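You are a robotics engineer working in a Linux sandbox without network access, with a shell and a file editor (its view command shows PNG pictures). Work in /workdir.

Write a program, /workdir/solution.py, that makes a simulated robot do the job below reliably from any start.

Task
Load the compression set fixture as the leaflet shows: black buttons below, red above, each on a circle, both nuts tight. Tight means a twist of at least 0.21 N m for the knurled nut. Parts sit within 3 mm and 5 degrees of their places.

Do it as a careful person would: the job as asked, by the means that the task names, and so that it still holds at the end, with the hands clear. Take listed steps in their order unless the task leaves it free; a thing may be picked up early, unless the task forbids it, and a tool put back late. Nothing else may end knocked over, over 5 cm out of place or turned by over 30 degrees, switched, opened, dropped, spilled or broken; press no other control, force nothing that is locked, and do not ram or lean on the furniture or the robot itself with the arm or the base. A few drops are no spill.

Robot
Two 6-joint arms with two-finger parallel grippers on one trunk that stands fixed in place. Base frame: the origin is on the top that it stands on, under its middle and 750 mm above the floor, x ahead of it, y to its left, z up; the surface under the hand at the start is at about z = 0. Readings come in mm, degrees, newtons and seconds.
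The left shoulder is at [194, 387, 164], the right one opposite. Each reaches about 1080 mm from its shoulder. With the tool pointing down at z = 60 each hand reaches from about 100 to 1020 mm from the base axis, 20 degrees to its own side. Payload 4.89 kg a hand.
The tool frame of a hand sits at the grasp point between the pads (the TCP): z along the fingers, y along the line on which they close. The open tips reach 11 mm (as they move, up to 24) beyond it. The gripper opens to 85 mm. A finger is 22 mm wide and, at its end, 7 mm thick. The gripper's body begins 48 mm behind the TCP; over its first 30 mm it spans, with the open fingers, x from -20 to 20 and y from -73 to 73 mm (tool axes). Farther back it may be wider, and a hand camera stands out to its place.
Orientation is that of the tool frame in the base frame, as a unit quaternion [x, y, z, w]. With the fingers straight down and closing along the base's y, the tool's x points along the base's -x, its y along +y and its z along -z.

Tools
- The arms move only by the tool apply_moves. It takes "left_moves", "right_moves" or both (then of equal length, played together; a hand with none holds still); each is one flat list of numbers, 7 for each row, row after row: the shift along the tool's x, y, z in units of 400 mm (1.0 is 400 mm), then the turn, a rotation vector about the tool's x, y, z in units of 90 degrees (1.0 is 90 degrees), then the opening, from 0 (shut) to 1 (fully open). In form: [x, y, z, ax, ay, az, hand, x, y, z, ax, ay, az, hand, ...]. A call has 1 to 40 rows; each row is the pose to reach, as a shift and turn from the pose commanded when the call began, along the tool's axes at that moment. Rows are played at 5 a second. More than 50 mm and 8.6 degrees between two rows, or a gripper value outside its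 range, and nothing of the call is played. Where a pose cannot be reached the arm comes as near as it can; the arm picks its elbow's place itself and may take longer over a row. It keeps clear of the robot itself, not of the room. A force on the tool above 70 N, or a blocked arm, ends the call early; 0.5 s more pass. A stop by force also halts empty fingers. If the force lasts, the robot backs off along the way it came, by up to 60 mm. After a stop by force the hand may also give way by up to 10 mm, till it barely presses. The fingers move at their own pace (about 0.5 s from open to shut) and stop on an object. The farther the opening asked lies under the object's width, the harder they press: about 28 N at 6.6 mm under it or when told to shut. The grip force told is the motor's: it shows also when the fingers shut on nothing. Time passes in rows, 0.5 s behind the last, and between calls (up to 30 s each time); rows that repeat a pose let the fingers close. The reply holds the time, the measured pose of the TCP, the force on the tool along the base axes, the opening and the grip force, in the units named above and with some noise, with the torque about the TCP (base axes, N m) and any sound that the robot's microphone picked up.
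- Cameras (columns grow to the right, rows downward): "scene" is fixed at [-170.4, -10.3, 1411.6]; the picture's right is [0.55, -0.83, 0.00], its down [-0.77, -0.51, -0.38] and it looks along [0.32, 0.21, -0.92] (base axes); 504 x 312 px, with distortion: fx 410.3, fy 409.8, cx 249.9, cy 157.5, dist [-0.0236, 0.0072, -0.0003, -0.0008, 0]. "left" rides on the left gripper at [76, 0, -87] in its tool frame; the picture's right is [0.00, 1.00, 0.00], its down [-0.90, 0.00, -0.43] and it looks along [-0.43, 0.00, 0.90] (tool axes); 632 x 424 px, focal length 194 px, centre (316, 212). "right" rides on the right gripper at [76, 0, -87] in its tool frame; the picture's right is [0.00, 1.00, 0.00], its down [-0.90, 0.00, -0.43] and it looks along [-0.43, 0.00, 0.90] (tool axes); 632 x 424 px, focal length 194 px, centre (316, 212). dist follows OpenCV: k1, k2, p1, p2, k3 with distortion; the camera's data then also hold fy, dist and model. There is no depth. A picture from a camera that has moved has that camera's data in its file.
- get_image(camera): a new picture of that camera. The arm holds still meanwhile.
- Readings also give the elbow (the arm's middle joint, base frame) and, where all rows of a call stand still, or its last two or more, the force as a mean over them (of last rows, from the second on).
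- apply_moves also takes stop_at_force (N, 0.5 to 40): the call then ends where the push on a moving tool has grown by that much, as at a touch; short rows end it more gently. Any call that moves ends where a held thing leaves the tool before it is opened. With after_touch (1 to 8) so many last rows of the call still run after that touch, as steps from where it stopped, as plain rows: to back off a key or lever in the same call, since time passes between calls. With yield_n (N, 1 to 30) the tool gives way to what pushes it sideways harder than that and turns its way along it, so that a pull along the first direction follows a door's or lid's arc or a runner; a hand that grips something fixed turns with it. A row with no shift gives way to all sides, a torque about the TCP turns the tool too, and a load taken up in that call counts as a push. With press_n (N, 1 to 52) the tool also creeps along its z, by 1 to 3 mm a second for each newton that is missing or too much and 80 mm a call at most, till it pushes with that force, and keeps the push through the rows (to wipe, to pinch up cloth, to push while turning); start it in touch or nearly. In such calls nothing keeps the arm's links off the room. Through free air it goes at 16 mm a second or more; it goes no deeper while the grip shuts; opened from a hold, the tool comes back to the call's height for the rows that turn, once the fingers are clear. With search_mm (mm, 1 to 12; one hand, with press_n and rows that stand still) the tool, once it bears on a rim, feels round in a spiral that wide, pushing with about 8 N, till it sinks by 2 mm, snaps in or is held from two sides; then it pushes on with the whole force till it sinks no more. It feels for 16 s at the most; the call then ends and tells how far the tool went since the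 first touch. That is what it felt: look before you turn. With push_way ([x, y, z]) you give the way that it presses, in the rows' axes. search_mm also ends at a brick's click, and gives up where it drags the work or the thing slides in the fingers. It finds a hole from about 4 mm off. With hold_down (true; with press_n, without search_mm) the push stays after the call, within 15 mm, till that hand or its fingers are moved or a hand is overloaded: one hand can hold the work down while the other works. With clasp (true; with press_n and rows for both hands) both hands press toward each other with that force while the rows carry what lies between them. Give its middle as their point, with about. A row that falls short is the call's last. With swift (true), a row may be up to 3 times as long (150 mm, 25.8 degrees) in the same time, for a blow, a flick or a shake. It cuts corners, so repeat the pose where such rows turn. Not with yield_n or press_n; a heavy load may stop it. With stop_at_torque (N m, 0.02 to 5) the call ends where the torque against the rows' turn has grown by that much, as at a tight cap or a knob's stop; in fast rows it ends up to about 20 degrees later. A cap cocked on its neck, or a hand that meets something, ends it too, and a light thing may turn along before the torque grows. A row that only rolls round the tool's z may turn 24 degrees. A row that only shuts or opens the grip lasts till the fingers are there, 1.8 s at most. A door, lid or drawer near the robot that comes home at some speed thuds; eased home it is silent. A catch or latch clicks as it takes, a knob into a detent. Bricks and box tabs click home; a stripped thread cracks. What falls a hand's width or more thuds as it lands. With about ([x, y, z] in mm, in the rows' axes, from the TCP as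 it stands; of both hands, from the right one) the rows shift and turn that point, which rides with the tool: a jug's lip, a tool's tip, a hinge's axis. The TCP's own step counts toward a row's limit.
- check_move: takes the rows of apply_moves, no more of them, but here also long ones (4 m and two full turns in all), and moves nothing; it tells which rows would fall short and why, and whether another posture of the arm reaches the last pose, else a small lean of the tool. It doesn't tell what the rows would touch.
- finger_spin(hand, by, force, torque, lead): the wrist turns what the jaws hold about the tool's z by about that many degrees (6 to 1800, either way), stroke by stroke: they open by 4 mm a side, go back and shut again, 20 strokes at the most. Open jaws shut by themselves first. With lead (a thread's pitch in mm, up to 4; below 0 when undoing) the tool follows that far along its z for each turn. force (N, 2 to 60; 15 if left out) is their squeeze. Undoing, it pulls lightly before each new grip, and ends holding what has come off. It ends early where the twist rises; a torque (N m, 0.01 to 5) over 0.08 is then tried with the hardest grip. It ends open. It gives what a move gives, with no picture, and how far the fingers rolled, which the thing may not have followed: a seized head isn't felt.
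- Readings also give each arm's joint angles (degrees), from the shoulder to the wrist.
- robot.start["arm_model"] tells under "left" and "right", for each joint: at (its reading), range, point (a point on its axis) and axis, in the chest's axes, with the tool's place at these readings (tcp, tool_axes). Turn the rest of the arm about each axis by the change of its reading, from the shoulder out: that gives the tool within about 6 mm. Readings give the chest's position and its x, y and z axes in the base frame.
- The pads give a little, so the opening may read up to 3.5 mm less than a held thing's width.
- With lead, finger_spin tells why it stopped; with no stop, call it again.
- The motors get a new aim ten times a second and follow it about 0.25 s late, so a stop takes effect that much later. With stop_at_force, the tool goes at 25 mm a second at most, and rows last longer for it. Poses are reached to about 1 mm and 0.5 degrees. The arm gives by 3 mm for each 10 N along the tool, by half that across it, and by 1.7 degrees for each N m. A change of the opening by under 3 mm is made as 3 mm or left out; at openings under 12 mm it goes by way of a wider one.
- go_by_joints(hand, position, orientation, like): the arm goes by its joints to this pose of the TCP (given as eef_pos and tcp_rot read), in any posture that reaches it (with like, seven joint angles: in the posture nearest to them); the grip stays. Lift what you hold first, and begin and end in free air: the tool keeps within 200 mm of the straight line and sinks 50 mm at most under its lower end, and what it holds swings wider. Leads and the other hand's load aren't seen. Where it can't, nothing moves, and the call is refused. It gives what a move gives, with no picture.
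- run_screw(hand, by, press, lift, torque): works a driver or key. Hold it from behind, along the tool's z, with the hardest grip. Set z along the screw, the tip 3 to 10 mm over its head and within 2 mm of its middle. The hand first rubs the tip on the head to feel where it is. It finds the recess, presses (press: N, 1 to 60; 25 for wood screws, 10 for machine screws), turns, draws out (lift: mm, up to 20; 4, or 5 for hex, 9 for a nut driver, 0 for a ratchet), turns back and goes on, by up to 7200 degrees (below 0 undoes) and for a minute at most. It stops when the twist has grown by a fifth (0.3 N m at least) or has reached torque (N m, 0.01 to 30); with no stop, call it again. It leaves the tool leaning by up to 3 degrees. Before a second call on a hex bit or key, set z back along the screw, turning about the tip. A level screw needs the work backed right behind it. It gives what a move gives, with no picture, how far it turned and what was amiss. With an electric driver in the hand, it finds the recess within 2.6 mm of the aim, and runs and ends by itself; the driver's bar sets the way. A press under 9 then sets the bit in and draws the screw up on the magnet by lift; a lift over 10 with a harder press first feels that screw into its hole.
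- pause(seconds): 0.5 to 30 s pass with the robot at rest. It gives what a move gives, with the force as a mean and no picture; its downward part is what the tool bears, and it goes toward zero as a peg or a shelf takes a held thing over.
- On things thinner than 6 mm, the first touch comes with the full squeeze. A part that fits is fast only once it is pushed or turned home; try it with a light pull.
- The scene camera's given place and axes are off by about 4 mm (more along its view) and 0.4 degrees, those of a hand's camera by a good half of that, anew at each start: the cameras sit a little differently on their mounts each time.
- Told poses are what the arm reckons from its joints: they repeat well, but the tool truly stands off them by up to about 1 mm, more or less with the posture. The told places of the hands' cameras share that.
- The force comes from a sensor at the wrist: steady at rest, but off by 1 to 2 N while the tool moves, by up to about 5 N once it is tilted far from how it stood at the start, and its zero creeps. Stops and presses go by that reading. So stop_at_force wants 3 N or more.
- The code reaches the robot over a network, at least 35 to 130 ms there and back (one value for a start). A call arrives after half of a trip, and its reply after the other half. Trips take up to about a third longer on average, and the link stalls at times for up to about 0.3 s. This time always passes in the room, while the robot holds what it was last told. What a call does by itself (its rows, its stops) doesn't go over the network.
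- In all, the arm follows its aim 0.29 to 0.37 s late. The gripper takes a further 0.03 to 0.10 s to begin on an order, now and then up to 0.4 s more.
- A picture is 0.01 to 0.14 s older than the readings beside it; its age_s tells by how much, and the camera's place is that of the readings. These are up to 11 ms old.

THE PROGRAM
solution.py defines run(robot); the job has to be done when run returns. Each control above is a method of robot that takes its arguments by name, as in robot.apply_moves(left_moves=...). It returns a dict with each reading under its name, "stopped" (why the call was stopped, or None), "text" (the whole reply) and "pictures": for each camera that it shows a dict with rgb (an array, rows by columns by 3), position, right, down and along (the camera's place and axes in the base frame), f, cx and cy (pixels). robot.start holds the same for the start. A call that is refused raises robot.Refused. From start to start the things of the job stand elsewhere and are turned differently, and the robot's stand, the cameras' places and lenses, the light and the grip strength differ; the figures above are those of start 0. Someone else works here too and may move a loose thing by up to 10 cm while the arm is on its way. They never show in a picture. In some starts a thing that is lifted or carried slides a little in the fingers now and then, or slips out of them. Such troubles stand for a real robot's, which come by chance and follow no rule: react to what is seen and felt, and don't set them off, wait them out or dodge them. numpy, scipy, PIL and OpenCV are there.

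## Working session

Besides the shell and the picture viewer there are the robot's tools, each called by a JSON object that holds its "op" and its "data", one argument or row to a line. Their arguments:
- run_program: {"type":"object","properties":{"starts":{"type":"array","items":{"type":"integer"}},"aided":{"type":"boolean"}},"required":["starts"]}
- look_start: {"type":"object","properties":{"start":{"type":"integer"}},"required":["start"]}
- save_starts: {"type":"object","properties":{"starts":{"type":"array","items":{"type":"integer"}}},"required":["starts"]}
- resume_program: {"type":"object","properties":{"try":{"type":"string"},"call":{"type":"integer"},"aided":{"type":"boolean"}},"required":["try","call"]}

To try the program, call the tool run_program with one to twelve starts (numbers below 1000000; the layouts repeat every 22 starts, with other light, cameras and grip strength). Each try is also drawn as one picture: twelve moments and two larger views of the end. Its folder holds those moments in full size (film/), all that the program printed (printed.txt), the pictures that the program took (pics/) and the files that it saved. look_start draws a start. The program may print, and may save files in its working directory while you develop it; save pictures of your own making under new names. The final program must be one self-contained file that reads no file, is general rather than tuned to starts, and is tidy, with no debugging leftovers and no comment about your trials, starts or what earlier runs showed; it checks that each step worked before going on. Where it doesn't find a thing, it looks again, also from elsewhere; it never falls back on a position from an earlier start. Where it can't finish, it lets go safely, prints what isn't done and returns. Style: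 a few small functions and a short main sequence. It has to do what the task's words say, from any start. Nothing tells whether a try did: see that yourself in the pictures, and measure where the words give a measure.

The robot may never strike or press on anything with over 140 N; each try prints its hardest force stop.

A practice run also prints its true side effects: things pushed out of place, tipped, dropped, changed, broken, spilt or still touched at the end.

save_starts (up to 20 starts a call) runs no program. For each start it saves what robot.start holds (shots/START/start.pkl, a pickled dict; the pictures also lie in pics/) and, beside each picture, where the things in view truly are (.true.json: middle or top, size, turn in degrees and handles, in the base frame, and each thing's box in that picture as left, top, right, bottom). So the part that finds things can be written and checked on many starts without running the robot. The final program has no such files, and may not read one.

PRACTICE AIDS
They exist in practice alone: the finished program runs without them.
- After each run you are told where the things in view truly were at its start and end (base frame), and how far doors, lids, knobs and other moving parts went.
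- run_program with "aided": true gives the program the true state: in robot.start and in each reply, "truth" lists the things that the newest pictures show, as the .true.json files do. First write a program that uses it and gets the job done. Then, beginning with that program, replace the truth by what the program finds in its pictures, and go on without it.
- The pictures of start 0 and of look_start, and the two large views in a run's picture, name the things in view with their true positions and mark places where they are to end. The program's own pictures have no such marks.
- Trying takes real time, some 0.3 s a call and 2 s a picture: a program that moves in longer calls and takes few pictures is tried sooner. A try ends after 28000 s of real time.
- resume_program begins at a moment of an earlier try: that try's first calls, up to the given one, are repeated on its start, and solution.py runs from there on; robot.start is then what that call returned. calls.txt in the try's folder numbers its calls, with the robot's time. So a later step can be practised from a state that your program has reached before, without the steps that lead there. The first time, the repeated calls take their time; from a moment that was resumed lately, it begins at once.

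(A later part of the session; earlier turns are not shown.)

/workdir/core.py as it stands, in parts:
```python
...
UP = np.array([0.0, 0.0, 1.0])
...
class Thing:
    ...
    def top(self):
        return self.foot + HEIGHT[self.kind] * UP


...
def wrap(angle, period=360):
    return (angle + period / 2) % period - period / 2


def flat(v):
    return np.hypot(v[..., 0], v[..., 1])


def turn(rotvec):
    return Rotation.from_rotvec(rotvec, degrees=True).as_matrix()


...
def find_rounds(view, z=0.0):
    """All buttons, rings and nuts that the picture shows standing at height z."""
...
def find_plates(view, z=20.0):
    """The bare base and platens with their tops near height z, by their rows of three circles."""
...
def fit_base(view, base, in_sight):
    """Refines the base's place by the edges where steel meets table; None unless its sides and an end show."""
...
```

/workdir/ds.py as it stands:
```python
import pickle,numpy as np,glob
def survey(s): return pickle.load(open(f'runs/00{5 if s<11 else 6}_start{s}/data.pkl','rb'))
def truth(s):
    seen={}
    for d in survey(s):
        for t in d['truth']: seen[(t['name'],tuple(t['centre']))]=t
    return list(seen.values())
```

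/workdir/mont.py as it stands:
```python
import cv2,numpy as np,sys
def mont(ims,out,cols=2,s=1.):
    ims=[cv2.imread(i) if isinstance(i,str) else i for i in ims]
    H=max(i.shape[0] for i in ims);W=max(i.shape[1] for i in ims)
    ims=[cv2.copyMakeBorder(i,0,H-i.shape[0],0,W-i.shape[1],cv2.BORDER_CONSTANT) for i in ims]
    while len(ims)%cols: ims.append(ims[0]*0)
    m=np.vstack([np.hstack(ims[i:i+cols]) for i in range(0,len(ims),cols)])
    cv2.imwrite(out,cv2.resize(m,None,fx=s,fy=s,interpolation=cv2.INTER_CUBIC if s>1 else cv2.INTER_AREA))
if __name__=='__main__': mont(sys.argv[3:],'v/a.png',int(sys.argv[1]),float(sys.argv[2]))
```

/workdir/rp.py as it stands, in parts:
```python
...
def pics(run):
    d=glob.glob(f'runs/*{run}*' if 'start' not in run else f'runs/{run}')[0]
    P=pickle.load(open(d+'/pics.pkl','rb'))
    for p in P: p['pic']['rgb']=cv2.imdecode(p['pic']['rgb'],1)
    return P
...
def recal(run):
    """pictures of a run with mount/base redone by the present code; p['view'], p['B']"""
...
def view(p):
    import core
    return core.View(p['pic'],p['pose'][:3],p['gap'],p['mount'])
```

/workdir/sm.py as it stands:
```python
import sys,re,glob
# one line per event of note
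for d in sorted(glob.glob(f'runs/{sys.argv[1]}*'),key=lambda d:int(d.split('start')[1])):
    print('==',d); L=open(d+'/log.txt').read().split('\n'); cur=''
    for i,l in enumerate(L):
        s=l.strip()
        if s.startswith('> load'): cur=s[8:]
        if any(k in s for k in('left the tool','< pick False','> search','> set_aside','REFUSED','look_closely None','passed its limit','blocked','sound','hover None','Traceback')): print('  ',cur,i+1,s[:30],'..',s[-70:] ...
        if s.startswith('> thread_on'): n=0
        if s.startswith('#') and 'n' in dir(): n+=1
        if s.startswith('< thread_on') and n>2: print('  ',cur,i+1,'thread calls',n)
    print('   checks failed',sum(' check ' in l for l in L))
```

View /workdir/start0/pics/000_scene.png

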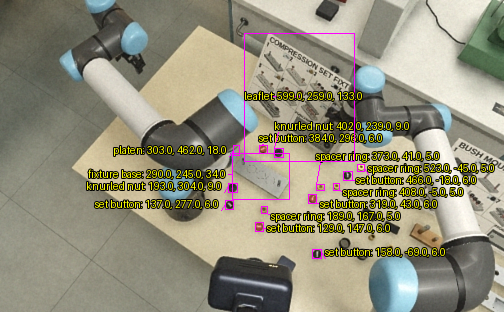

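```bash
cd /workdir && sed -n 60,135p runs/009_start21/log.txt | cut -c1-220; tail -12 runs/009_start5/log.txt | cut -c1-250
```

```text
  #71 pic 19
  > adjust_camera list6 base[290.89 245.64   0.  ]y89.8 -> ([-0.75  0.42  1.77  0.04 -0.03  0.03],base[289.13 243.8    0.  ]y90.1)
< calibrate None
> load  (ring,-76.00,17.00)
  > hover  left list67
    #73 t118 l24  [467.9, 286.6, 105.3] [0.2 0.3 0. ] F [0.3, 1.1, 0.3] T [-0.15, 0.04, 0.01] w 35.1 0.1
  < hover [467.9  286.33  25.47   0.     0.     0.  ]
  > pick  left ring[467.9  286.33   0.  ]y0.0 [467.9  286.33  25.47   0.     0.     0.  ]
    > look_closely  left ring[467.9  286.33   0.  ]y0.0
      #74 pic 20
    < look_closely ring[467.9  286.18   0.  ]y0.0
    #75 t120 l4  [468.5, 286.5, 51.2] [-0.3 -0.2  0. ] F [0.6, 0.6, 0.5] T [-0.08, 0.08, 0.0] w 35.1 0.1
    #76 t122 l8 {'stop_at_force': 8} [468.0, 285.8, 25.7] [ 0.3 -0.2 -0. ] F [0.2, 0.6, 0.7] T [-0.09, 0.01, 0.02] w 35.1 0.0
    #77 t124 l4  [468.0, 285.8, 25.7] [ 0.3 -0.2 -0. ] F [0.3, 0.7, 0.8] T [-0.11, 0.04, 0.02] w 24.1 19.3
    #78 pic 21
    #79 t126 l4  [467.3, 286.4, 105.4] [-0.2  0.3 -0. ] F [0.8, 1.3, -0.1] T [-0.19, 0.13, 0.0] w 24.1 19.9
  < pick True
  > hover  left list22
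    #81 t129 l10  [290.1, 167.5, 122.4] [-29.9  -0.1   0. ] F [0.4, 1.2, -0.6] T [-0.17, 0.05, 0.0] w 24.1 19.4
  < hover [289.19 167.37  42.7  -29.95   0.     0.  ]
  > put  left ring[289.21 167.8   17.  ]y90.1 [289.19 167.37  42.7  -29.95   0.     0.  ]
    #82 pic 22
    #83 t130 l3  [288.6, 167.0, 101.8] [-29.9  -0.2   0.1] F [0.1, 0.8, 0.5] T [-0.12, 0.02, 0.02] w 24.1 20.0
    #84 pic 23
    > thread_on left [289.19 167.37  93.7  -29.95   0.     0.  ]
      #85 t132 l3  [289.3, 167.7, 95.5] [-29.9   0.3   0.2] F [0.6, 1.0, 0.4] T [-0.15, 0.07, 0.02] w 24.1 20.0
      #86 t134 l10 {'stop_at_force': 5} [289.8, 167.5, 92.2] [-29.8   0.3   0.2] F [0.7, 1.0, 0.7] T [-0.1, 0.11, 0.01] w 24.1 19.7 stopped in row 7 (left hand): force; the commanded pose now lies on the row's line, as f
      #87 t135 l7 {'stop_at_force': 5} [289.6, 167.6, 92.4] [-29.9  -0.1  -0.4] F [1.5, 1.7, 0.7] T [-0.13, 0.11, -0.01] w 24.1 19.5 stopped in row 4 (left hand): force; the commanded pose now lies on the row's line, as 
      #88 t136 l3  [289.0, 166.4, 95.7] [-29.8  -0.2   0.2] F [0.8, 1.2, -0.2] T [-0.16, 0.11, 0.0] w 24.1 19.9
      #89 t138 l11 {'stop_at_force': 5} [289.5, 166.7, 93.1] [-29.8  -0.2   0.2] F [0.7, 1.1, 0.7] T [-0.14, 0.06, 0.0] w 24.1 19.5 stopped in row 7 (left hand): force; the commanded pose now lies on the row's line, as f
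      #90 t140 l3  [290.3, 167.6, 95.8] [-30.3   0.4  -0.2] F [0.3, 0.7, -0.3] T [-0.1, 0.03, 0.01] w 24.1 19.8
      #91 t142 l11 {'stop_at_force': 5} [290.1, 167.6, 92.6] [-30.3  -0.1   0.3] F [-0.1, 1.5, 0.9] T [-0.14, 0.05, 0.0] w 24.1 19.5 stopped in row 7 (left hand): force; the commanded pose now lies on the row's line, as 
      #92 t143 l7 {'stop_at_force': 5} [290.1, 168.0, 92.2] [-30.    0.1  -0.1] F [1.1, 1.4, 1.1] T [-0.16, 0.12, 0.01] w 24.1 19.7 stopped in row 4 (left hand): force; the commanded pose now lies on the row's line, as f
      #93 t144 l3  [290.2, 167.9, 95.6] [-30.    0.1  -0.1] F [0.8, 1.0, 0.3] T [-0.16, 0.11, 0.0] w 24.1 20.0
      #94 t146 l10 {'stop_at_force': 5} [290.2, 168.2, 91.8] [-30.    0.1  -0.1] F [0.1, 1.9, 0.3] T [-0.16, 0.03, 0.01] w 24.1 19.8 stopped in row 7 (left hand): force; the commanded pose now lies on the row's line, as 
      #95 t148 l7 {'stop_at_force': 5} [290.0, 168.5, 91.3] [-29.9   0.1  -0.1] F [-0.1, 1.9, 0.0] T [-0.14, 0.06, 0.01] w 24.1 19.2 stopped in row 4 (left hand): force; the commanded pose now lies on the row's line, as 
      #96 t149 l3  [288.7, 168.1, 95.6] [-29.9  -0.5   0.3] F [0.2, 0.7, 0.0] T [-0.1, 0.02, 0.0] w 24.1 19.7
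      #97 t152 l10 {'stop_at_force': 5} [289.1, 168.9, 89.1] [-30.    0.1   0.1] F [3.9, -0.7, 1.2] T [-0.11, -0.05, 0.02] w 24.1 20.0
    < thread_on [288.44 168.67  93.7  -29.95   0.     0.  ]
    #98 t155 l11 {'stop_at_force': 6} [289.0, 169.0, 45.4] [-29.9   0.2   0.3] F [4.8, 2.4, 2.0] T [-0.15, -0.08, 0.01] w 24.1 20.0
    #99 t157 l7 {'stop_at_force': 4} [288.8, 168.9, 42.6] [-29.9   0.    0. ] F [2.1, 1.2, 1.1] T [-0.14, 0.06, 0.0] w 24.1 19.6 stopped in row 6 (left hand): force; the commanded pose now lies on the row's line, as far 
    #100 t158 l4  [288.8, 168.9, 42.5] [-29.9   0.    0. ] F [0.7, 0.9, 0.5] T [-0.13, 0.1, 0.0] w 35.1 0.1
    #101 t160 l4  [288.2, 168.8, 122.7] [-29.9   0.    0. ] F [0.6, 1.1, 0.0] T [-0.17, 0.08, 0.0] w 35.1 0.0
    #102 pic 24
  < put None
< load None
> load  (ring,76.00,17.00)
  > hover  left list72
    #104 t164 l8  [418.1, 134.9, 105.3] [-15.3   0.    0. ] F [0.9, 0.5, 0.8] T [-0.08, 0.11, 0.02] w 35.1 0.1
  < hover [417.95 134.88  25.47 -15.     0.     0.  ]
  > pick  left ring[417.95 134.88   0.  ]y0.0 [417.95 134.88  25.47 -15.     0.     0.  ]
    > look_closely  left ring[417.95 134.88   0.  ]y0.0
      #105 pic 25
    < look_closely ring[418.14 134.57   0.  ]y0.0
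    #106 t166 l4  [418.4, 134.3, 51.5] [-14.8  -0.1  -0.1] F [0.8, 0.2, 0.7] T [-0.03, 0.13, 0.01] w 35.1 0.1
    #107 t168 l8 {'stop_at_force': 8} [417.6, 134.8, 25.5] [-14.8  -0.1   0. ] F [0.6, 0.8, 0.8] T [-0.12, 0.09, 0.02] w 35.1 0.0
    #108 t170 l4  [417.9, 134.7, 25.6] [-14.8   0.3   0.2] F [0.6, 0.4, 0.7] T [-0.06, 0.09, 0.02] w 23.7 19.9
    #109 pic 26
    #110 t172 l4  [417.8, 134.7, 105.9] [-15.3   0.    0. ] F [0.6, 1.0, -0.2] T [-0.16, 0.08, 0.0] w 23.7 19.3
  < pick True
  > hover  left list22
    #112 t176 l15  [288.2, 319.1, 122.2] [60.1  0.2  0.1] F [1.0, 1.2, 0.5] T [-0.17, 0.13, 0.02] w 23.7 19.4
  < hover [288.74 319.54  42.6   60.05   0.     0.  ]
  > put  left ring[289.06 319.8   17.  ]y90.1 [288.74 319.54  42.6   60.05   0.     0.  ]
    #113 pic 27
    #114 t177 l3  [288.4, 319.3, 101.5] [60.1 -0.1 -0.3] F [1.1, 1.0, 0.5] T [-0.14, 0.15, 0.02] w 23.7 19.0
    #115 pic 28
    > thread_on left [288.74 319.54  93.6   60.05   0.     0.  ]
      #116 t179 l3  [289.3, 320.0, 95.3] [60.1 -0.2  0.1] F [0.7, 0.7, 0.3] T [-0.1, 0.09, 0.01] w 23.3 19.9
      #117 t181 l10 {'stop_at_force': 5} [289.2, 320.0, 88.3] [60.3  0.  -0.3] F [3.5, 4.2, 2.0] T [-0.08, 0.03, 0.03] w 23.3 19.0
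    < thread_on [288.74 319.54  93.6   60.05   0.     0.  ]
    #118 t184 l11 {'stop_at_force': 6} [289.2, 319.7, 45.6] [59.7 -0.2  0.1] F [3.4, 3.9, 1.7] T [-0.05, 0.08, 0.01] w 23.3 19.5
    #119 t186 l8 {'stop_at_force': 4} [289.4, 319.6, 42.5] [60.3 -0.1  0.1] F [2.7, 4.0, 0.9] T [-0.03, -0.04, 0.01] w 23.3 19.7 stopped in row 6 (left hand): force; the commanded pose now lies on the row's line, as far 
    #120 t188 l4  [289.4, 319.6, 42.5] [60.3 -0.1  0.1] F [0.3, 0.6, 1.2] T [-0.1, 0.04, 0.01] w 35.5 0.0
    #121 t190 l4  [287.2, 319.4, 122.5] [59.7  0.4 -0. ] F [0.4, 0.6, 0.1] T [-0.09, 0.05, 0.0] w 35.5 0.1
    #122 pic 29
  #38 t53 r16  [335.7, 338.6, 124.8] [14.9  0.1  0.1] F [0.0, 0.0, 0.0] T [-0.02, 0.02, 0.0] w 85.2 0.0
  #39 pic 10
  #41 t58 r16  [335.9, 339.1, 125.0] [105.7  -0.1   0.1] F [-0.3, 0.0, -0.2] T [0.01, -0.04, 0.01] w 85.2 0.0
  #42 pic 11
  #44 t62 r16  [336.1, 338.9, 124.7] [-164.5    0.     0. ] F [0.0, 0.1, -0.4] T [0.0, 0.04, 0.0] w 85.2 0.1
  #45 pic 12
  #47 t63 r5  [335.3, 338.8, 200.8] [-164.5    0.1    0.2] F [0.1, 0.4, -0.3] T [-0.05, 0.03, 0.0] w 85.2 0.0
  #48 pic 13
  > adjust_camera list6 base[335.88 338.9    0.  ]y88.9 -> ([-1.44 -0.64 -2.9   0.13 -0.29 -0.1 ],base[333.28 335.69   0.  ]y88.9)
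< calibrate None
> calibrate  left
  > park  right
```

```bash
cd /workdir && python3 - <<'E'
from rp import *
P=pics('009_start21')
for i,p in enumerate(P): print(i,p['hand'][0],p['loaded'],p['held'] and p['held'][0],[n for n,_ in p['stack']][-1],p['pose'][2:4].round(),end=' | ')
E
python3 rp.py 009_start21 full 3 0.75 20 33 47 48 53 65 80 81 84
```

```text
0 l 0 None survey [220.   0.] | 1 l 0 None survey [221.  -0.] | 2 l 0 None survey [220.  60.] | 3 r 0 None survey [330.  -0.] | 4 r 0 None survey [221.  -0.] | 5 r 0 None survey [220.  -0.] | 6 r 0 None survey [220.  -0.] | 7 r 0 None survey [220.  -0.] | 8 r 0 None calibrate [199.  59.] | 9 r 0 None calibrate [125. -75.] | 10 r 0 None calibrate [125.  15.] | 11 r 0 None calibrate [125. 104.] | 12 r 0 None calibrate [125. 195.] | 13 r 0 None calibrate [201. 195.] | 14 l 0 None calibrate [203.  -9.] | 15 l 0 None calibrate [ 125. -144.] | 16 l 0 None calibrate [125. -55.] | 17 l 0 None calibrate [125.  36.] | 18 l 0 None calibrate [125. 125.] | 19 l 0 None calibrate [200. 125.] | 20 l 0 None look_closely [105.   0.] | 21 l 0 ring pick [26.  0.] | 22 l 0 ring put [122. -30.] | 23 l 0 ring put [102. -30.] | 24 l 0 None put [123. -30.] | 25 l 1 None look_closely [105. -15.] | 26 l 1 ring pick [ 26. -15.] | 27 l 1 ring put [122.  60.] | 28 l 1 ring put [102.  60.] | 29 l 1 None put [122.  60.] | 30 l 2 None look_closely [105. -30.] | 31 l 2 black pick [ 25. -30.] | 32 l 2 black put [122. -90.] | 33 l 2 black put [ 54. -90.] | 34 l 2 None put [123. -90.] | 35 l 3 None look_closely [106. -30.] | 36 l 3 black pick [ 25. -30.] | 37 l 3 black put [123. -75.] | 38 l 3 black put [ 54. -75.] | 39 l 3 None put [122. -75.] | 40 r 4 None look_closely [107. 105.] | 41 r 4 black pick [ 26. 105.] | 42 r 4 black put [122.  90.] | 43 r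 4 black put [55. 90.] | 44 r 4 None put [122.  90.] | 45 l 5 None look_closely [110.  89.] | 46 l 5 platen pick [31. 89.] | 47 l 5 platen put [127. -90.] | 48 l 5 platen put [127.  -0.] | 49 l 5 platen put [ 94. -90.] | 50 l 5 None put [127. -90.] | 51 l 6 None look_closely [106. -75.] | 52 l 6 ring pick [ 26. -75.] | 53 l 6 ring put [142. -30.] | 54 l 6 ring put [102. -30.] | 55 l 6 None put [143. -30.] | 56 r 7 None look_closely [107.  45.] | 57 r 7 ring pick [26. 45.] | 58 r 7 ring put [143.  45.] | 59 r 7 ring put [101.  45.] | 60 r 7 None put [144.  45.] | 61 r 8 None look_closely [105.  45.] | 62 r 8 red pick [25. 45.] | 63 r 8 red put [142.  90.] | 64 r 8 red put [75. 90.] | 65 r 8 None put [143.  90.] | 66 r 9 None look_closely [105.  45.] | 67 r 9 red pick [25. 45.] | 68 r 9 red put [142.  90.] | 69 r 9 red put [75. 90.] | 70 r 9 None put [143.  90.] | 71 r 10 None look_closely [105.  30.] | 72 r 10 red pick [25. 30.] | 73 r 10 red put [143.  90.] | 74 r 10 red put [74. 90.] | 75 r 10 None put [143.  90.] | 76 l 11 None look_closely [112.  89.] | 77 l 11 platen pick [30. 89.] | 78 l 11 platen put [146. -90.] | 79 l 11 platen put [146.  -0.] | 80 l 11 platen put [ 92. -90.] | 81 l 11 None put [146. -89.] | 82 l 12 None look_closely [105. -45.] | 83 l 12 nut pick [ 25. -45.] | 84 l 12 nut put [163. -30.] | 85 l 12 nut put [101. -30.] | 
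```

View /workdir/v/a.png

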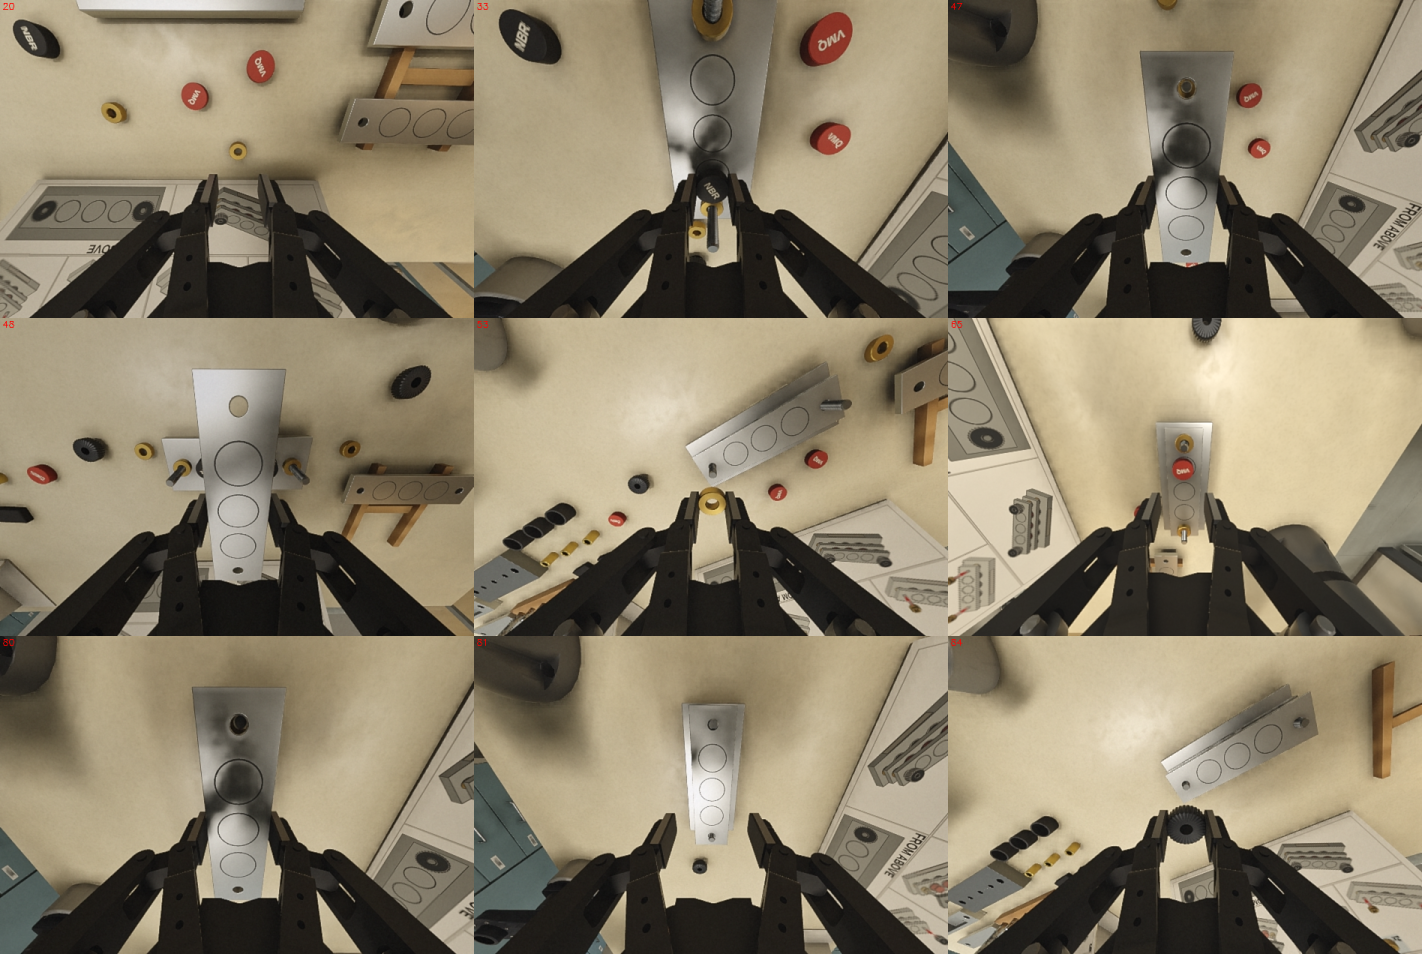

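```bash
cd /workdir && cat runs/010_start21/printed.txt | cut -c1-330; echo; cat runs/011_start21/printed.txt | cut -c1-330; tail -32 runs/011_start21/solution.py; python3 sm.py 009; grep -h "left the tool" runs/009*/log.txt | cut -c100-400
```

```text
start None [289.8 167.5 101.5 -29.9  -0.1  -0.3] [-0.1  0.6  0.4] tw -0.01 w 31.4
at None [289.7 169.2  96.  -29.9  -0.1  -0.3] [-0.1  0.3  0.1] tw 0.0 w 31.4
down 578.7 [289.8 169.   91.7 -29.9  -0.2  -0.3] [0.6 0.7 1.2] tw -0.02 w 31.1 stopped in row 7 (left hand): the force on the tool changed by as much as was asked; the commanded pose now lies on the row's line, as far along as the tool got
spin 644.7 [ 288.9  168.8   87.8 -179.9   -0.5    0.1] [0.5 0.3 0.8] tw -0.01 w 47.4 fingers rolled: 1050.0 strokes: 7
spin 708.2 [ 288.7  168.6   83.1 -180.3   -0.3   -0.9] [0.8 0.8 0.7] tw 0.0 w 47.4 fingers rolled: 900.0 strokes: 6
spin 753.1 [288.3 168.6  81.5 -17.6   1.4   0.6] [0.5 0.6 0.9] tw 0.0 w 46.6 fingers rolled: 227.0 strokes: 5 stopped: the twist at the wrist rose to the torque asked for
spin 767.6 [288.3 168.8  81.5  14.3   0.7   1.2] [0.8 0.8 0.5] tw 0.0 w 47.7 fingers rolled: 26.0 strokes: 2 stopped: the twist at the wrist rose to the torque asked for

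OFF 0 down None [290.2 168.9  91.3  60.   -0.2   0.1] [0.1 0.4 1.2] tw -0.01 w 31.4
 turned None [290.3 168.7  91.    0.3  -0.1   0.1] [-0.2  1.1  4.4] tw 0.02 w 31.4
 pull True None [290.3 168.7  91.1   0.3  -0.1   0.1] [0.4 0.8 1.1] tw -0.04 w 31.4
OFF 1.2 down None [290.6 168.9  92.   60.   -0.1   0.4] [-0.2  0.7  1.4] tw -0.03 w 31.4
 turned None [290.4 168.2  91.5 -60.1  -0.6   0.3] [-2.3 -1.5  4.1] tw 0.03 w 31.4
 pull True None [290.4 168.2  91.5 -60.1  -0.6   0.3] [0.1 0.2 1. ] tw 0.01 w 31.4
OFF 2.0 down None [291.2 169.2  92.1  60.1  -0.1  -0.1] [-1.2 -0.1  1. ] tw -0.02 w 31.8
 turned None [291.3 167.8  91.6 -60.1  -0.6  -0.2] [-0.3 -5.   3.3] tw 0.02 w 31.8
 pull True None [291.3 167.8  91.6 -60.4  -0.5  -0.2] [-1.7 -3.1  1.8] tw 0.02 w 31.8
OFF 3 down None [291.5 168.5  92.6  60.   -0.3   0.3] [ 0.4  0.2 -1.9] tw -0.02 w 31.4
 turned None [292.5 167.3  92.  -60.1  -0.7  -0.1] [-4.9 -5.7  0.9] tw 0.04 w 31.1
 pull True None [292.4 167.3  92.  -60.3  -0.7  -0.1] [-3.  -3.2  0.6] tw 0.02 w 31.1
        place.loaded.append(step)
        return
    raise Trouble(f"a {step[0]} could not be seated")


def run(robot):
    place = Workplace(robot)
    try:
        survey(place)
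        for arm in place.arms[::-1]:
            calibrate(place, arm)
        for step in STACK:
            load(place, step)
    except Trouble as trouble:
        print("Not finished:", trouble)

np.set_printoptions(suppress=True, precision=2, linewidth=220)
def show(tag, arm, o=None):
    extra = [l for l in (o['text'].split('\n') if o else []) if not l.startswith(('time', 'left_', 'right_', 'chest','left j','right j')) and l.strip()]
    print(tag, o and o['time'], arm.pose.round(1), arm.force, 'tw', arm.twist, 'w', arm.gap, *extra)
def raw(tag, arm, path, **k):
    o = arm.read(arm.robot.apply_moves(**arm.rows(np.array(path)), **k)); show(tag, arm, o); return o
def run(robot):
    arm = Arm(robot, 'left'); arm.opening = 24; p = arm.pose.copy()
    p[:2] = 289.9, 168.8; p[2] = 95; p[3]=60; p[4:] = 0
    Y=np.eye(6)[3]
    for off,ang in [(0,60),(1.2,120),(2.0,120),(3,120)]:
        q = shifted(p,[off,0,0]); arm.go(np.r_[arm.pose[:2],97,arm.pose[3:]],step=2,stop_at_force=8); arm.go(q)
        arm.go(shifted(q, [0,0,-8]), step=1, stop_at_force=4); show(f'OFF {off} down', arm)
        arm.play(straight(arm.pose, arm.pose-ang*Y), press_n=4); show(' turned', arm)
        z=arm.pose.copy(); s=arm.go(shifted(z,[0,0,4]), step=1, stop_at_force=4); show(f' pull {bool(s)}', arm)
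        arm.go(z); arm.go(shifted(z,[0,0,1])+(ang+60)*Y)
== runs/009_start0
   (ring,76.00,17.00) 124 thread calls 6
   (black,-40.00,17.00) 150 < pick False .. 
   (black,-40.00,17.00) 157 < look_closely None .. 
   (black,-40.00,17.00) 158 < pick False .. 
   (black,40.00,17.00) 221 > search  black .. 
   (platen,0.00,29.50) 264 #202 t317 r4  [309.0, 446.1, 1 .. w 41.5 0.1 stopped in row 4 (right hand): the held thing left the tool
   (platen,0.00,29.50) 267 < pick False .. 
   (platen,0.00,50.00) 491 thread calls 10
   checks failed 0
== runs/009_start2
   (black,0.00,17.00) 172 < pick False .. 
   (black,0.00,17.00) 179 < look_closely None .. 
   (black,0.00,17.00) 180 < pick False .. 
   (ring,-76.00,37.50) 301 thread calls 3
   (platen,0.00,50.00) 465 thread calls 3
   checks failed 0
== runs/009_start5
   checks failed 0
== runs/009_start10
   (ring,-76.00,17.00) 101 thread calls 16
   (ring,76.00,17.00) 127 < pick False .. 
   (ring,76.00,17.00) 134 < look_closely None .. 
   (ring,76.00,17.00) 135 < pick False .. 
   (ring,76.00,17.00) 189 thread calls 32
   (platen,0.00,29.50) 294 #234 t339 l4  [398.6, 534.4, 1 ..  w 41.7 0.0 stopped in row 4 (left hand): the held thing left the tool
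   (platen,0.00,29.50) 297 < pick False .. 
   (platen,0.00,29.50) 355 thread calls 32
   (platen,0.00,50.00) 580 thread calls 30
   checks failed 0
== runs/009_start16
   (ring,76.00,17.00) 136 thread calls 19
   (platen,0.00,29.50) 270 thread calls 15
   (ring,-76.00,37.50) 311 thread calls 8
   (platen,0.00,50.00) 486 thread calls 14
   checks failed 0
== runs/009_start21
   (ring,-76.00,17.00) 98 thread calls 13
   (platen,0.00,29.50) 267 thread calls 8
   (ring,-76.00,37.50) 302 thread calls 5
   (platen,0.00,50.00) 471 thread calls 8
   checks failed 0
02] w 41.5 0.1 stopped in row 4 (right hand): the held thing left the tool
w 41.7 0.0 stopped in row 4 (left hand): the held thing left the tool
```

```bash
cd /workdir && python3 - <<'E'
from ds import *
import collections
H=collections.defaultdict(list)
for s in range(22):
    for t in truth(s): H[t['name']].append((s,t['centre'],t['size']))
for k,v in H.items():
    c=np.array([x[1] for x in v]); z=np.array([x[2] for x in v])
    print(k,len(v),'size',z.max(0),'top',(c[:,2]+z[:,2]/2).max(),'x',c[:,0].min(),c[:,0].max(),'y',c[:,1].min(),c[:,1].max())
for s in range(22):
    print(s,[(tuple(int(x) for x in t['centre'][:2]),t.get('turn')) for t in truth(s) if t['name']=='fixture base'],end='; ')
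print(truth(0)[0])
E
```

```text
fixture base 22 size [200.  80.  68.] top 68.0 x 138.0 332.0 y 72.0 402.0
set button 132 size [29. 29. 12.] top 12.0 x 15.0 583.0 y -69.0 492.0
spacer ring 88 size [24. 24.  9.] top 9.5 x 44.0 627.0 y -64.0 538.0
platen 44 size [188.  50.   8.] top 22.0 x 189.0 428.0 y 420.0 647.0
knurled nut 44 size [32. 32. 18.] top 18.0 x 86.0 550.0 y -24.0 614.0
plate rest 22 size [112. 170.  14.] top 14.0 x 237.0 380.0 y 426.0 633.0
leaflet 22 size [420. 193. 265.] top 265.5 x 544.0 612.0 y 197.0 472.0
inner tube 22 size [19. 19. 24.] top 24.0 x 310.0 310.0 y -129.0 -29.0
outer shell 22 size [36. 36. 24.] top 24.0 x 240.0 240.0 y -129.0 -29.0
rubber charge 14 size [52. 29. 12.] top 12.0 x 380.0 380.0 y -152.0 -52.0
guide pin 2 size [16. 16. 87.] top 93.5 x 415.0 415.0 y -326.0 -226.0
0 [((290, 245), None)]; 1 [((211, 367), None)]; 2 [((290, 245), None)]; 3 [((290, 345), None)]; 4 [((290, 345), None)]; 5 [((332, 337), None)]; 6 [((309, 326), None)]; 7 [((306, 402), None)]; 8 [((138, 194), None)]; 9 [((295, 198), None)]; 10 [((290, 245), None)]; 11 [((250, 276), None)]; 12 [((150, 72), None)]; 13 [((295, 373), None)]; 14 [((290, 345), None)]; 15 [((240, 206), None)]; 16 [((290, 245), None)]; 17 [((311, 358), None)]; 18 [((290, 345), None)]; 19 [((290, 345), None)]; 20 [((290, 345), None)]; 21 [((290, 245), None)]; {'name': 'fixture base', 'centre': [290.0, 245.0, 34.0], 'size': [200.0, 80.0, 68.0], 'yaw': -90.0, 'tilt': 0, 'foot_top_z': [0.0, 68.0]}
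```

```bash
cd /workdir
cat > t11.py <<'E'
from core import *
from rp import *
import sys,time
np.set_printoptions(suppress=True,precision=2,linewidth=200)
for s in (0,2,10,16,21):
    P=recal(f'009_start{s}'); print('==',s)
    for i,p in enumerate(P):
        if p['names'][-1]=='put' and p['pose'][2]>115:
            n=p['loaded']+(p['held'] is None)
            z=17 if n<6 else 37.5 if n<12 else 58
            v=view(p); b=p['B']; t=time.time()
            if n in(0,1,2,6,7,8,12):
                r=[q for q in find_plates(v,z) if abs(q.top[2]-z)<4 and flat(q.foot-b.foot)<20]
                e=r and (r[0].foot-b.foot)@turn(b.yaw*UP)
                print(f"{i}:n{n} P",r and f'{e[0]:.2f} {e[1]:.2f} z{r[0].top[2]-z:.1f} {wrap(r[0].yaw-b.yaw,180):.2f}',end=' | ')
            if n in (2,3,4,5,8,9,10,11):
                r=[(q.foot-b.foot)@turn(b.yaw*UP) for q in find_rounds(v,z) if q.kind=='ring' and flat(q.foot-b.foot)<90]
                print(f"{i}:n{n} R",*[f'({e[0]:.1f} {e[1]:.1f})' for e in r],end=' | ')
    print()
E
python3 t11.py
```

```text
== 0
22:n0 P 0.17 0.17 z0.1 0.02 | 24:n1 P 0.10 0.12 z0.2 -0.01 | 27:n1 P -0.13 -0.01 z0.4 -0.05 | 29:n2 P 0.17 -0.33 z0.1 0.01 | 29:n2 R (-76.0 0.1) (76.0 -0.2) | 36:n2 P -0.06 0.06 z0.2 0.00 | 36:n2 R (76.1 0.3) | 38:n3 R (76.0 0.1) | 41:n3 R (-76.1 0.7) | 43:n4 R (-75.9 0.4) (76.0 0.1) | 47:n4 R (-75.6 -0.1) | 49:n5 R (-75.3 -0.0) (75.6 -0.1) | 55:n5 R | 56:n5 R (75.5 0.3) | 58:n6 P 0.20 -0.35 z0.0 0.14 | 61:n6 P [] | 63:n7 P [] | 66:n7 P 0.05 -0.36 z-0.5 0.16 | 68:n8 P 0.32 -0.37 z-0.0 0.12 | 68:n8 R (-75.7 0.0) (76.3 0.2) | 71:n8 P [] | 71:n8 R (-75.8 0.2) | 73:n9 R (-75.4 0.1) (76.5 0.5) | 76:n9 R (-75.7 -0.0) | 78:n10 R (-75.5 0.3) (76.5 0.5) | 81:n10 R (-75.8 0.3) | 83:n11 R (-75.7 -0.4) (76.6 0.2) | 86:n11 R | 87:n11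 R (-75.6 -0.3) (76.4 0.2) | 89:n12 P -0.41 0.35 z-0.4 0.03 | 92:n12 P -0.17 0.92 z-0.3 -0.02 | 
== 2
22:n0 P 0.11 0.03 z-0.0 -0.01 | 24:n1 P 0.05 -0.20 z-0.1 -0.02 | 27:n1 P -0.16 -0.08 z-0.1 0.00 | 29:n2 P -0.14 -0.02 z-0.3 0.05 | 29:n2 R (75.6 0.3) (-76.0 -0.5) | 32:n2 P [] | 32:n2 R (-76.7 -0.2) | 34:n3 R (-76.4 -0.3) | 41:n3 R (-76.4 -0.3) | 43:n4 R (-76.1 -0.5) | 46:n4 R (-76.9 -0.5) | 48:n5 R (-77.0 -0.5) | 51:n5 R | 52:n5 R (-76.5 -0.1) (76.0 0.2) | 54:n6 P 0.06 -0.70 z-0.0 -0.13 | 57:n6 P [] | 59:n7 P [] | 62:n7 P 0.18 -0.36 z-0.2 -0.11 | 64:n8 P 0.33 -0.53 z-0.3 -0.09 | 64:n8 R (-75.3 -0.6) (76.4 0.1) | 67:n8 P [] | 67:n8 R (-76.2 -0.2) | 69:n9 R (-75.8 -0.3) | 72:n9 R (-75.7 -0.4) | 74:n10 R (-75.4 -0.5) | 77:n10 R (76.3 0.6) (-75.7 0.4) | 79:n11 R (76.4 0.2) (-75.9 -0.0) | 82:n11 R | 83:n11 R (-75.6 -0.3) (76.6 -0.1) | 85:n12 P -0.01 -0.99 z-0.1 -0.02 | 88:n12 P [] | 
== 10
22:n0 P -0.11 -0.22 z0.4 -0.05 | 24:n1 P -0.16 -0.16 z0.3 -0.21 | 31:n1 P -0.01 0.95 z0.1 -0.16 | 33:n2 P -0.26 0.88 z0.0 -0.14 | 33:n2 R (-76.2 1.5) (75.8 0.7) | 36:n2 P 0.06 -0.04 z0.2 -0.15 | 36:n2 R (76.2 -0.1) | 38:n3 R (76.1 0.2) | 41:n3 R (75.7 0.1) | 43:n4 R (75.8 0.1) | 46:n4 R (-75.9 1.1) | 48:n5 R (-75.6 1.4) (76.0 0.6) | 54:n5 R | 55:n5 R (76.0 -0.4) (-76.2 0.4) | 57:n6 P 0.07 0.00 z-0.3 -0.26 | 60:n6 P -0.29 -0.42 z0.2 -0.31 | 62:n7 P -0.37 -0.25 z0.5 -0.28 | 65:n7 P 0.17 -0.03 z-0.6 -0.33 | 67:n8 P 0.01 0.19 z-0.6 -0.35 | 67:n8 R (75.5 0.6) | 70:n8 P [] | 70:n8 R (-75.7 0.8) (75.8 0.1) | 72:n9 R (-75.8 0.7) (75.9 0.1) | 75:n9 R (-75.6 0.7) | 77:n10 R (-75.5 0.5) (76.1 0.3) | 80:n10 R | 82:n11 R (-75.1 0.2) (76.5 0.6) | 85:n11 R | 86:n11 R (76.0 0.0) (-75.9 0.2) | 88:n12 P 0.18 0.87 z-0.3 -0.16 | 91:n12 P 0.12 0.54 z0.0 -0.17 | 
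== 16
22:n0 P -0.07 0.23 z0.3 0.03 | 24:n1 P 0.12 0.06 z-0.0 0.01 | 27:n1 P -0.09 -0.25 z-0.1 0.04 | 29:n2 P -0.03 -0.41 z0.1 0.02 | 29:n2 R (-75.9 -0.2) (76.5 -0.8) | 32:n2 P 0.01 0.01 z0.3 0.02 | 32:n2 R (77.0 -0.3) | 34:n3 R (76.9 -0.3) | 37:n3 R (76.3 -0.5) | 39:n4 R (76.5 -0.4) | 42:n4 R (76.6 -0.4) | 44:n5 R (76.4 -0.6) | 47:n5 R | 48:n5 R (76.7 -0.5) | 50:n6 P 0.64 0.27 z0.1 -0.11 | 53:n6 P 0.43 0.35 z0.4 -0.16 | 55:n7 P 0.61 0.46 z0.3 -0.16 | 58:n7 P 0.64 -0.02 z0.0 -0.10 | 60:n8 P 0.46 -0.23 z-0.0 -0.16 | 60:n8 R (75.9 -0.2) | 63:n8 P [] | 63:n8 R (-75.4 0.1) (76.1 0.2) | 65:n9 R (-75.5 0.1) | 68:n9 R (-75.6 0.1) | 70:n10 R (-75.6 -0.4) (76.0 -0.3) | 73:n10 R (-75.7 -0.3) | 75:n11 R (-75.6 -0.0) (76.5 -0.1) | 78:n11 R | 79:n11 R (-75.9 -0.1) (76.2 -0.1) | 81:n12 P 0.89 1.15 z0.3 0.05 | 84:n12 P 0.50 1.22 z-0.2 -0.03 | 
== 21
22:n0 P 0.14 -0.12 z0.2 0.03 | 24:n1 P 0.08 0.15 z0.2 0.04 | 27:n1 P 0.22 0.05 z0.2 -0.02 | 29:n2 P 0.01 -0.10 z-0.1 0.03 | 29:n2 R (-76.2 0.5) (75.9 0.2) | 32:n2 P 0.04 -0.00 z-0.2 -0.02 | 32:n2 R (76.3 0.3) | 34:n3 R (76.3 0.4) | 37:n3 R (75.7 0.2) | 39:n4 R (75.9 0.3) | 42:n4 R | 44:n5 R (75.7 0.8) | 47:n5 R | 48:n5 R (76.1 0.0) (-76.3 0.1) | 50:n6 P -0.50 0.04 z0.1 0.19 | 53:n6 P -0.27 0.12 z-0.2 0.23 | 55:n7 P -0.18 0.24 z0.1 0.25 | 58:n7 P -0.62 0.66 z-0.0 0.21 | 60:n8 P -0.50 0.36 z0.1 0.17 | 60:n8 R (76.1 -0.2) (-76.4 0.7) | 63:n8 P [] | 63:n8 R (-76.1 0.0) (75.4 -0.8) | 65:n9 R (-75.7 0.0) (76.4 -1.0) | 68:n9 R (-76.3 0.4) | 70:n10 R (-76.0 0.4) (76.2 -0.4) | 73:n10 R | 75:n11 R (76.5 0.1) | 78:n11 R | 79:n11 R (76.8 -0.5) (-75.8 0.3) | 81:n12 P -0.41 0.46 z-0.0 -0.01 | 84:n12 P -0.68 0.60 z-0.1 0.05 | 
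```

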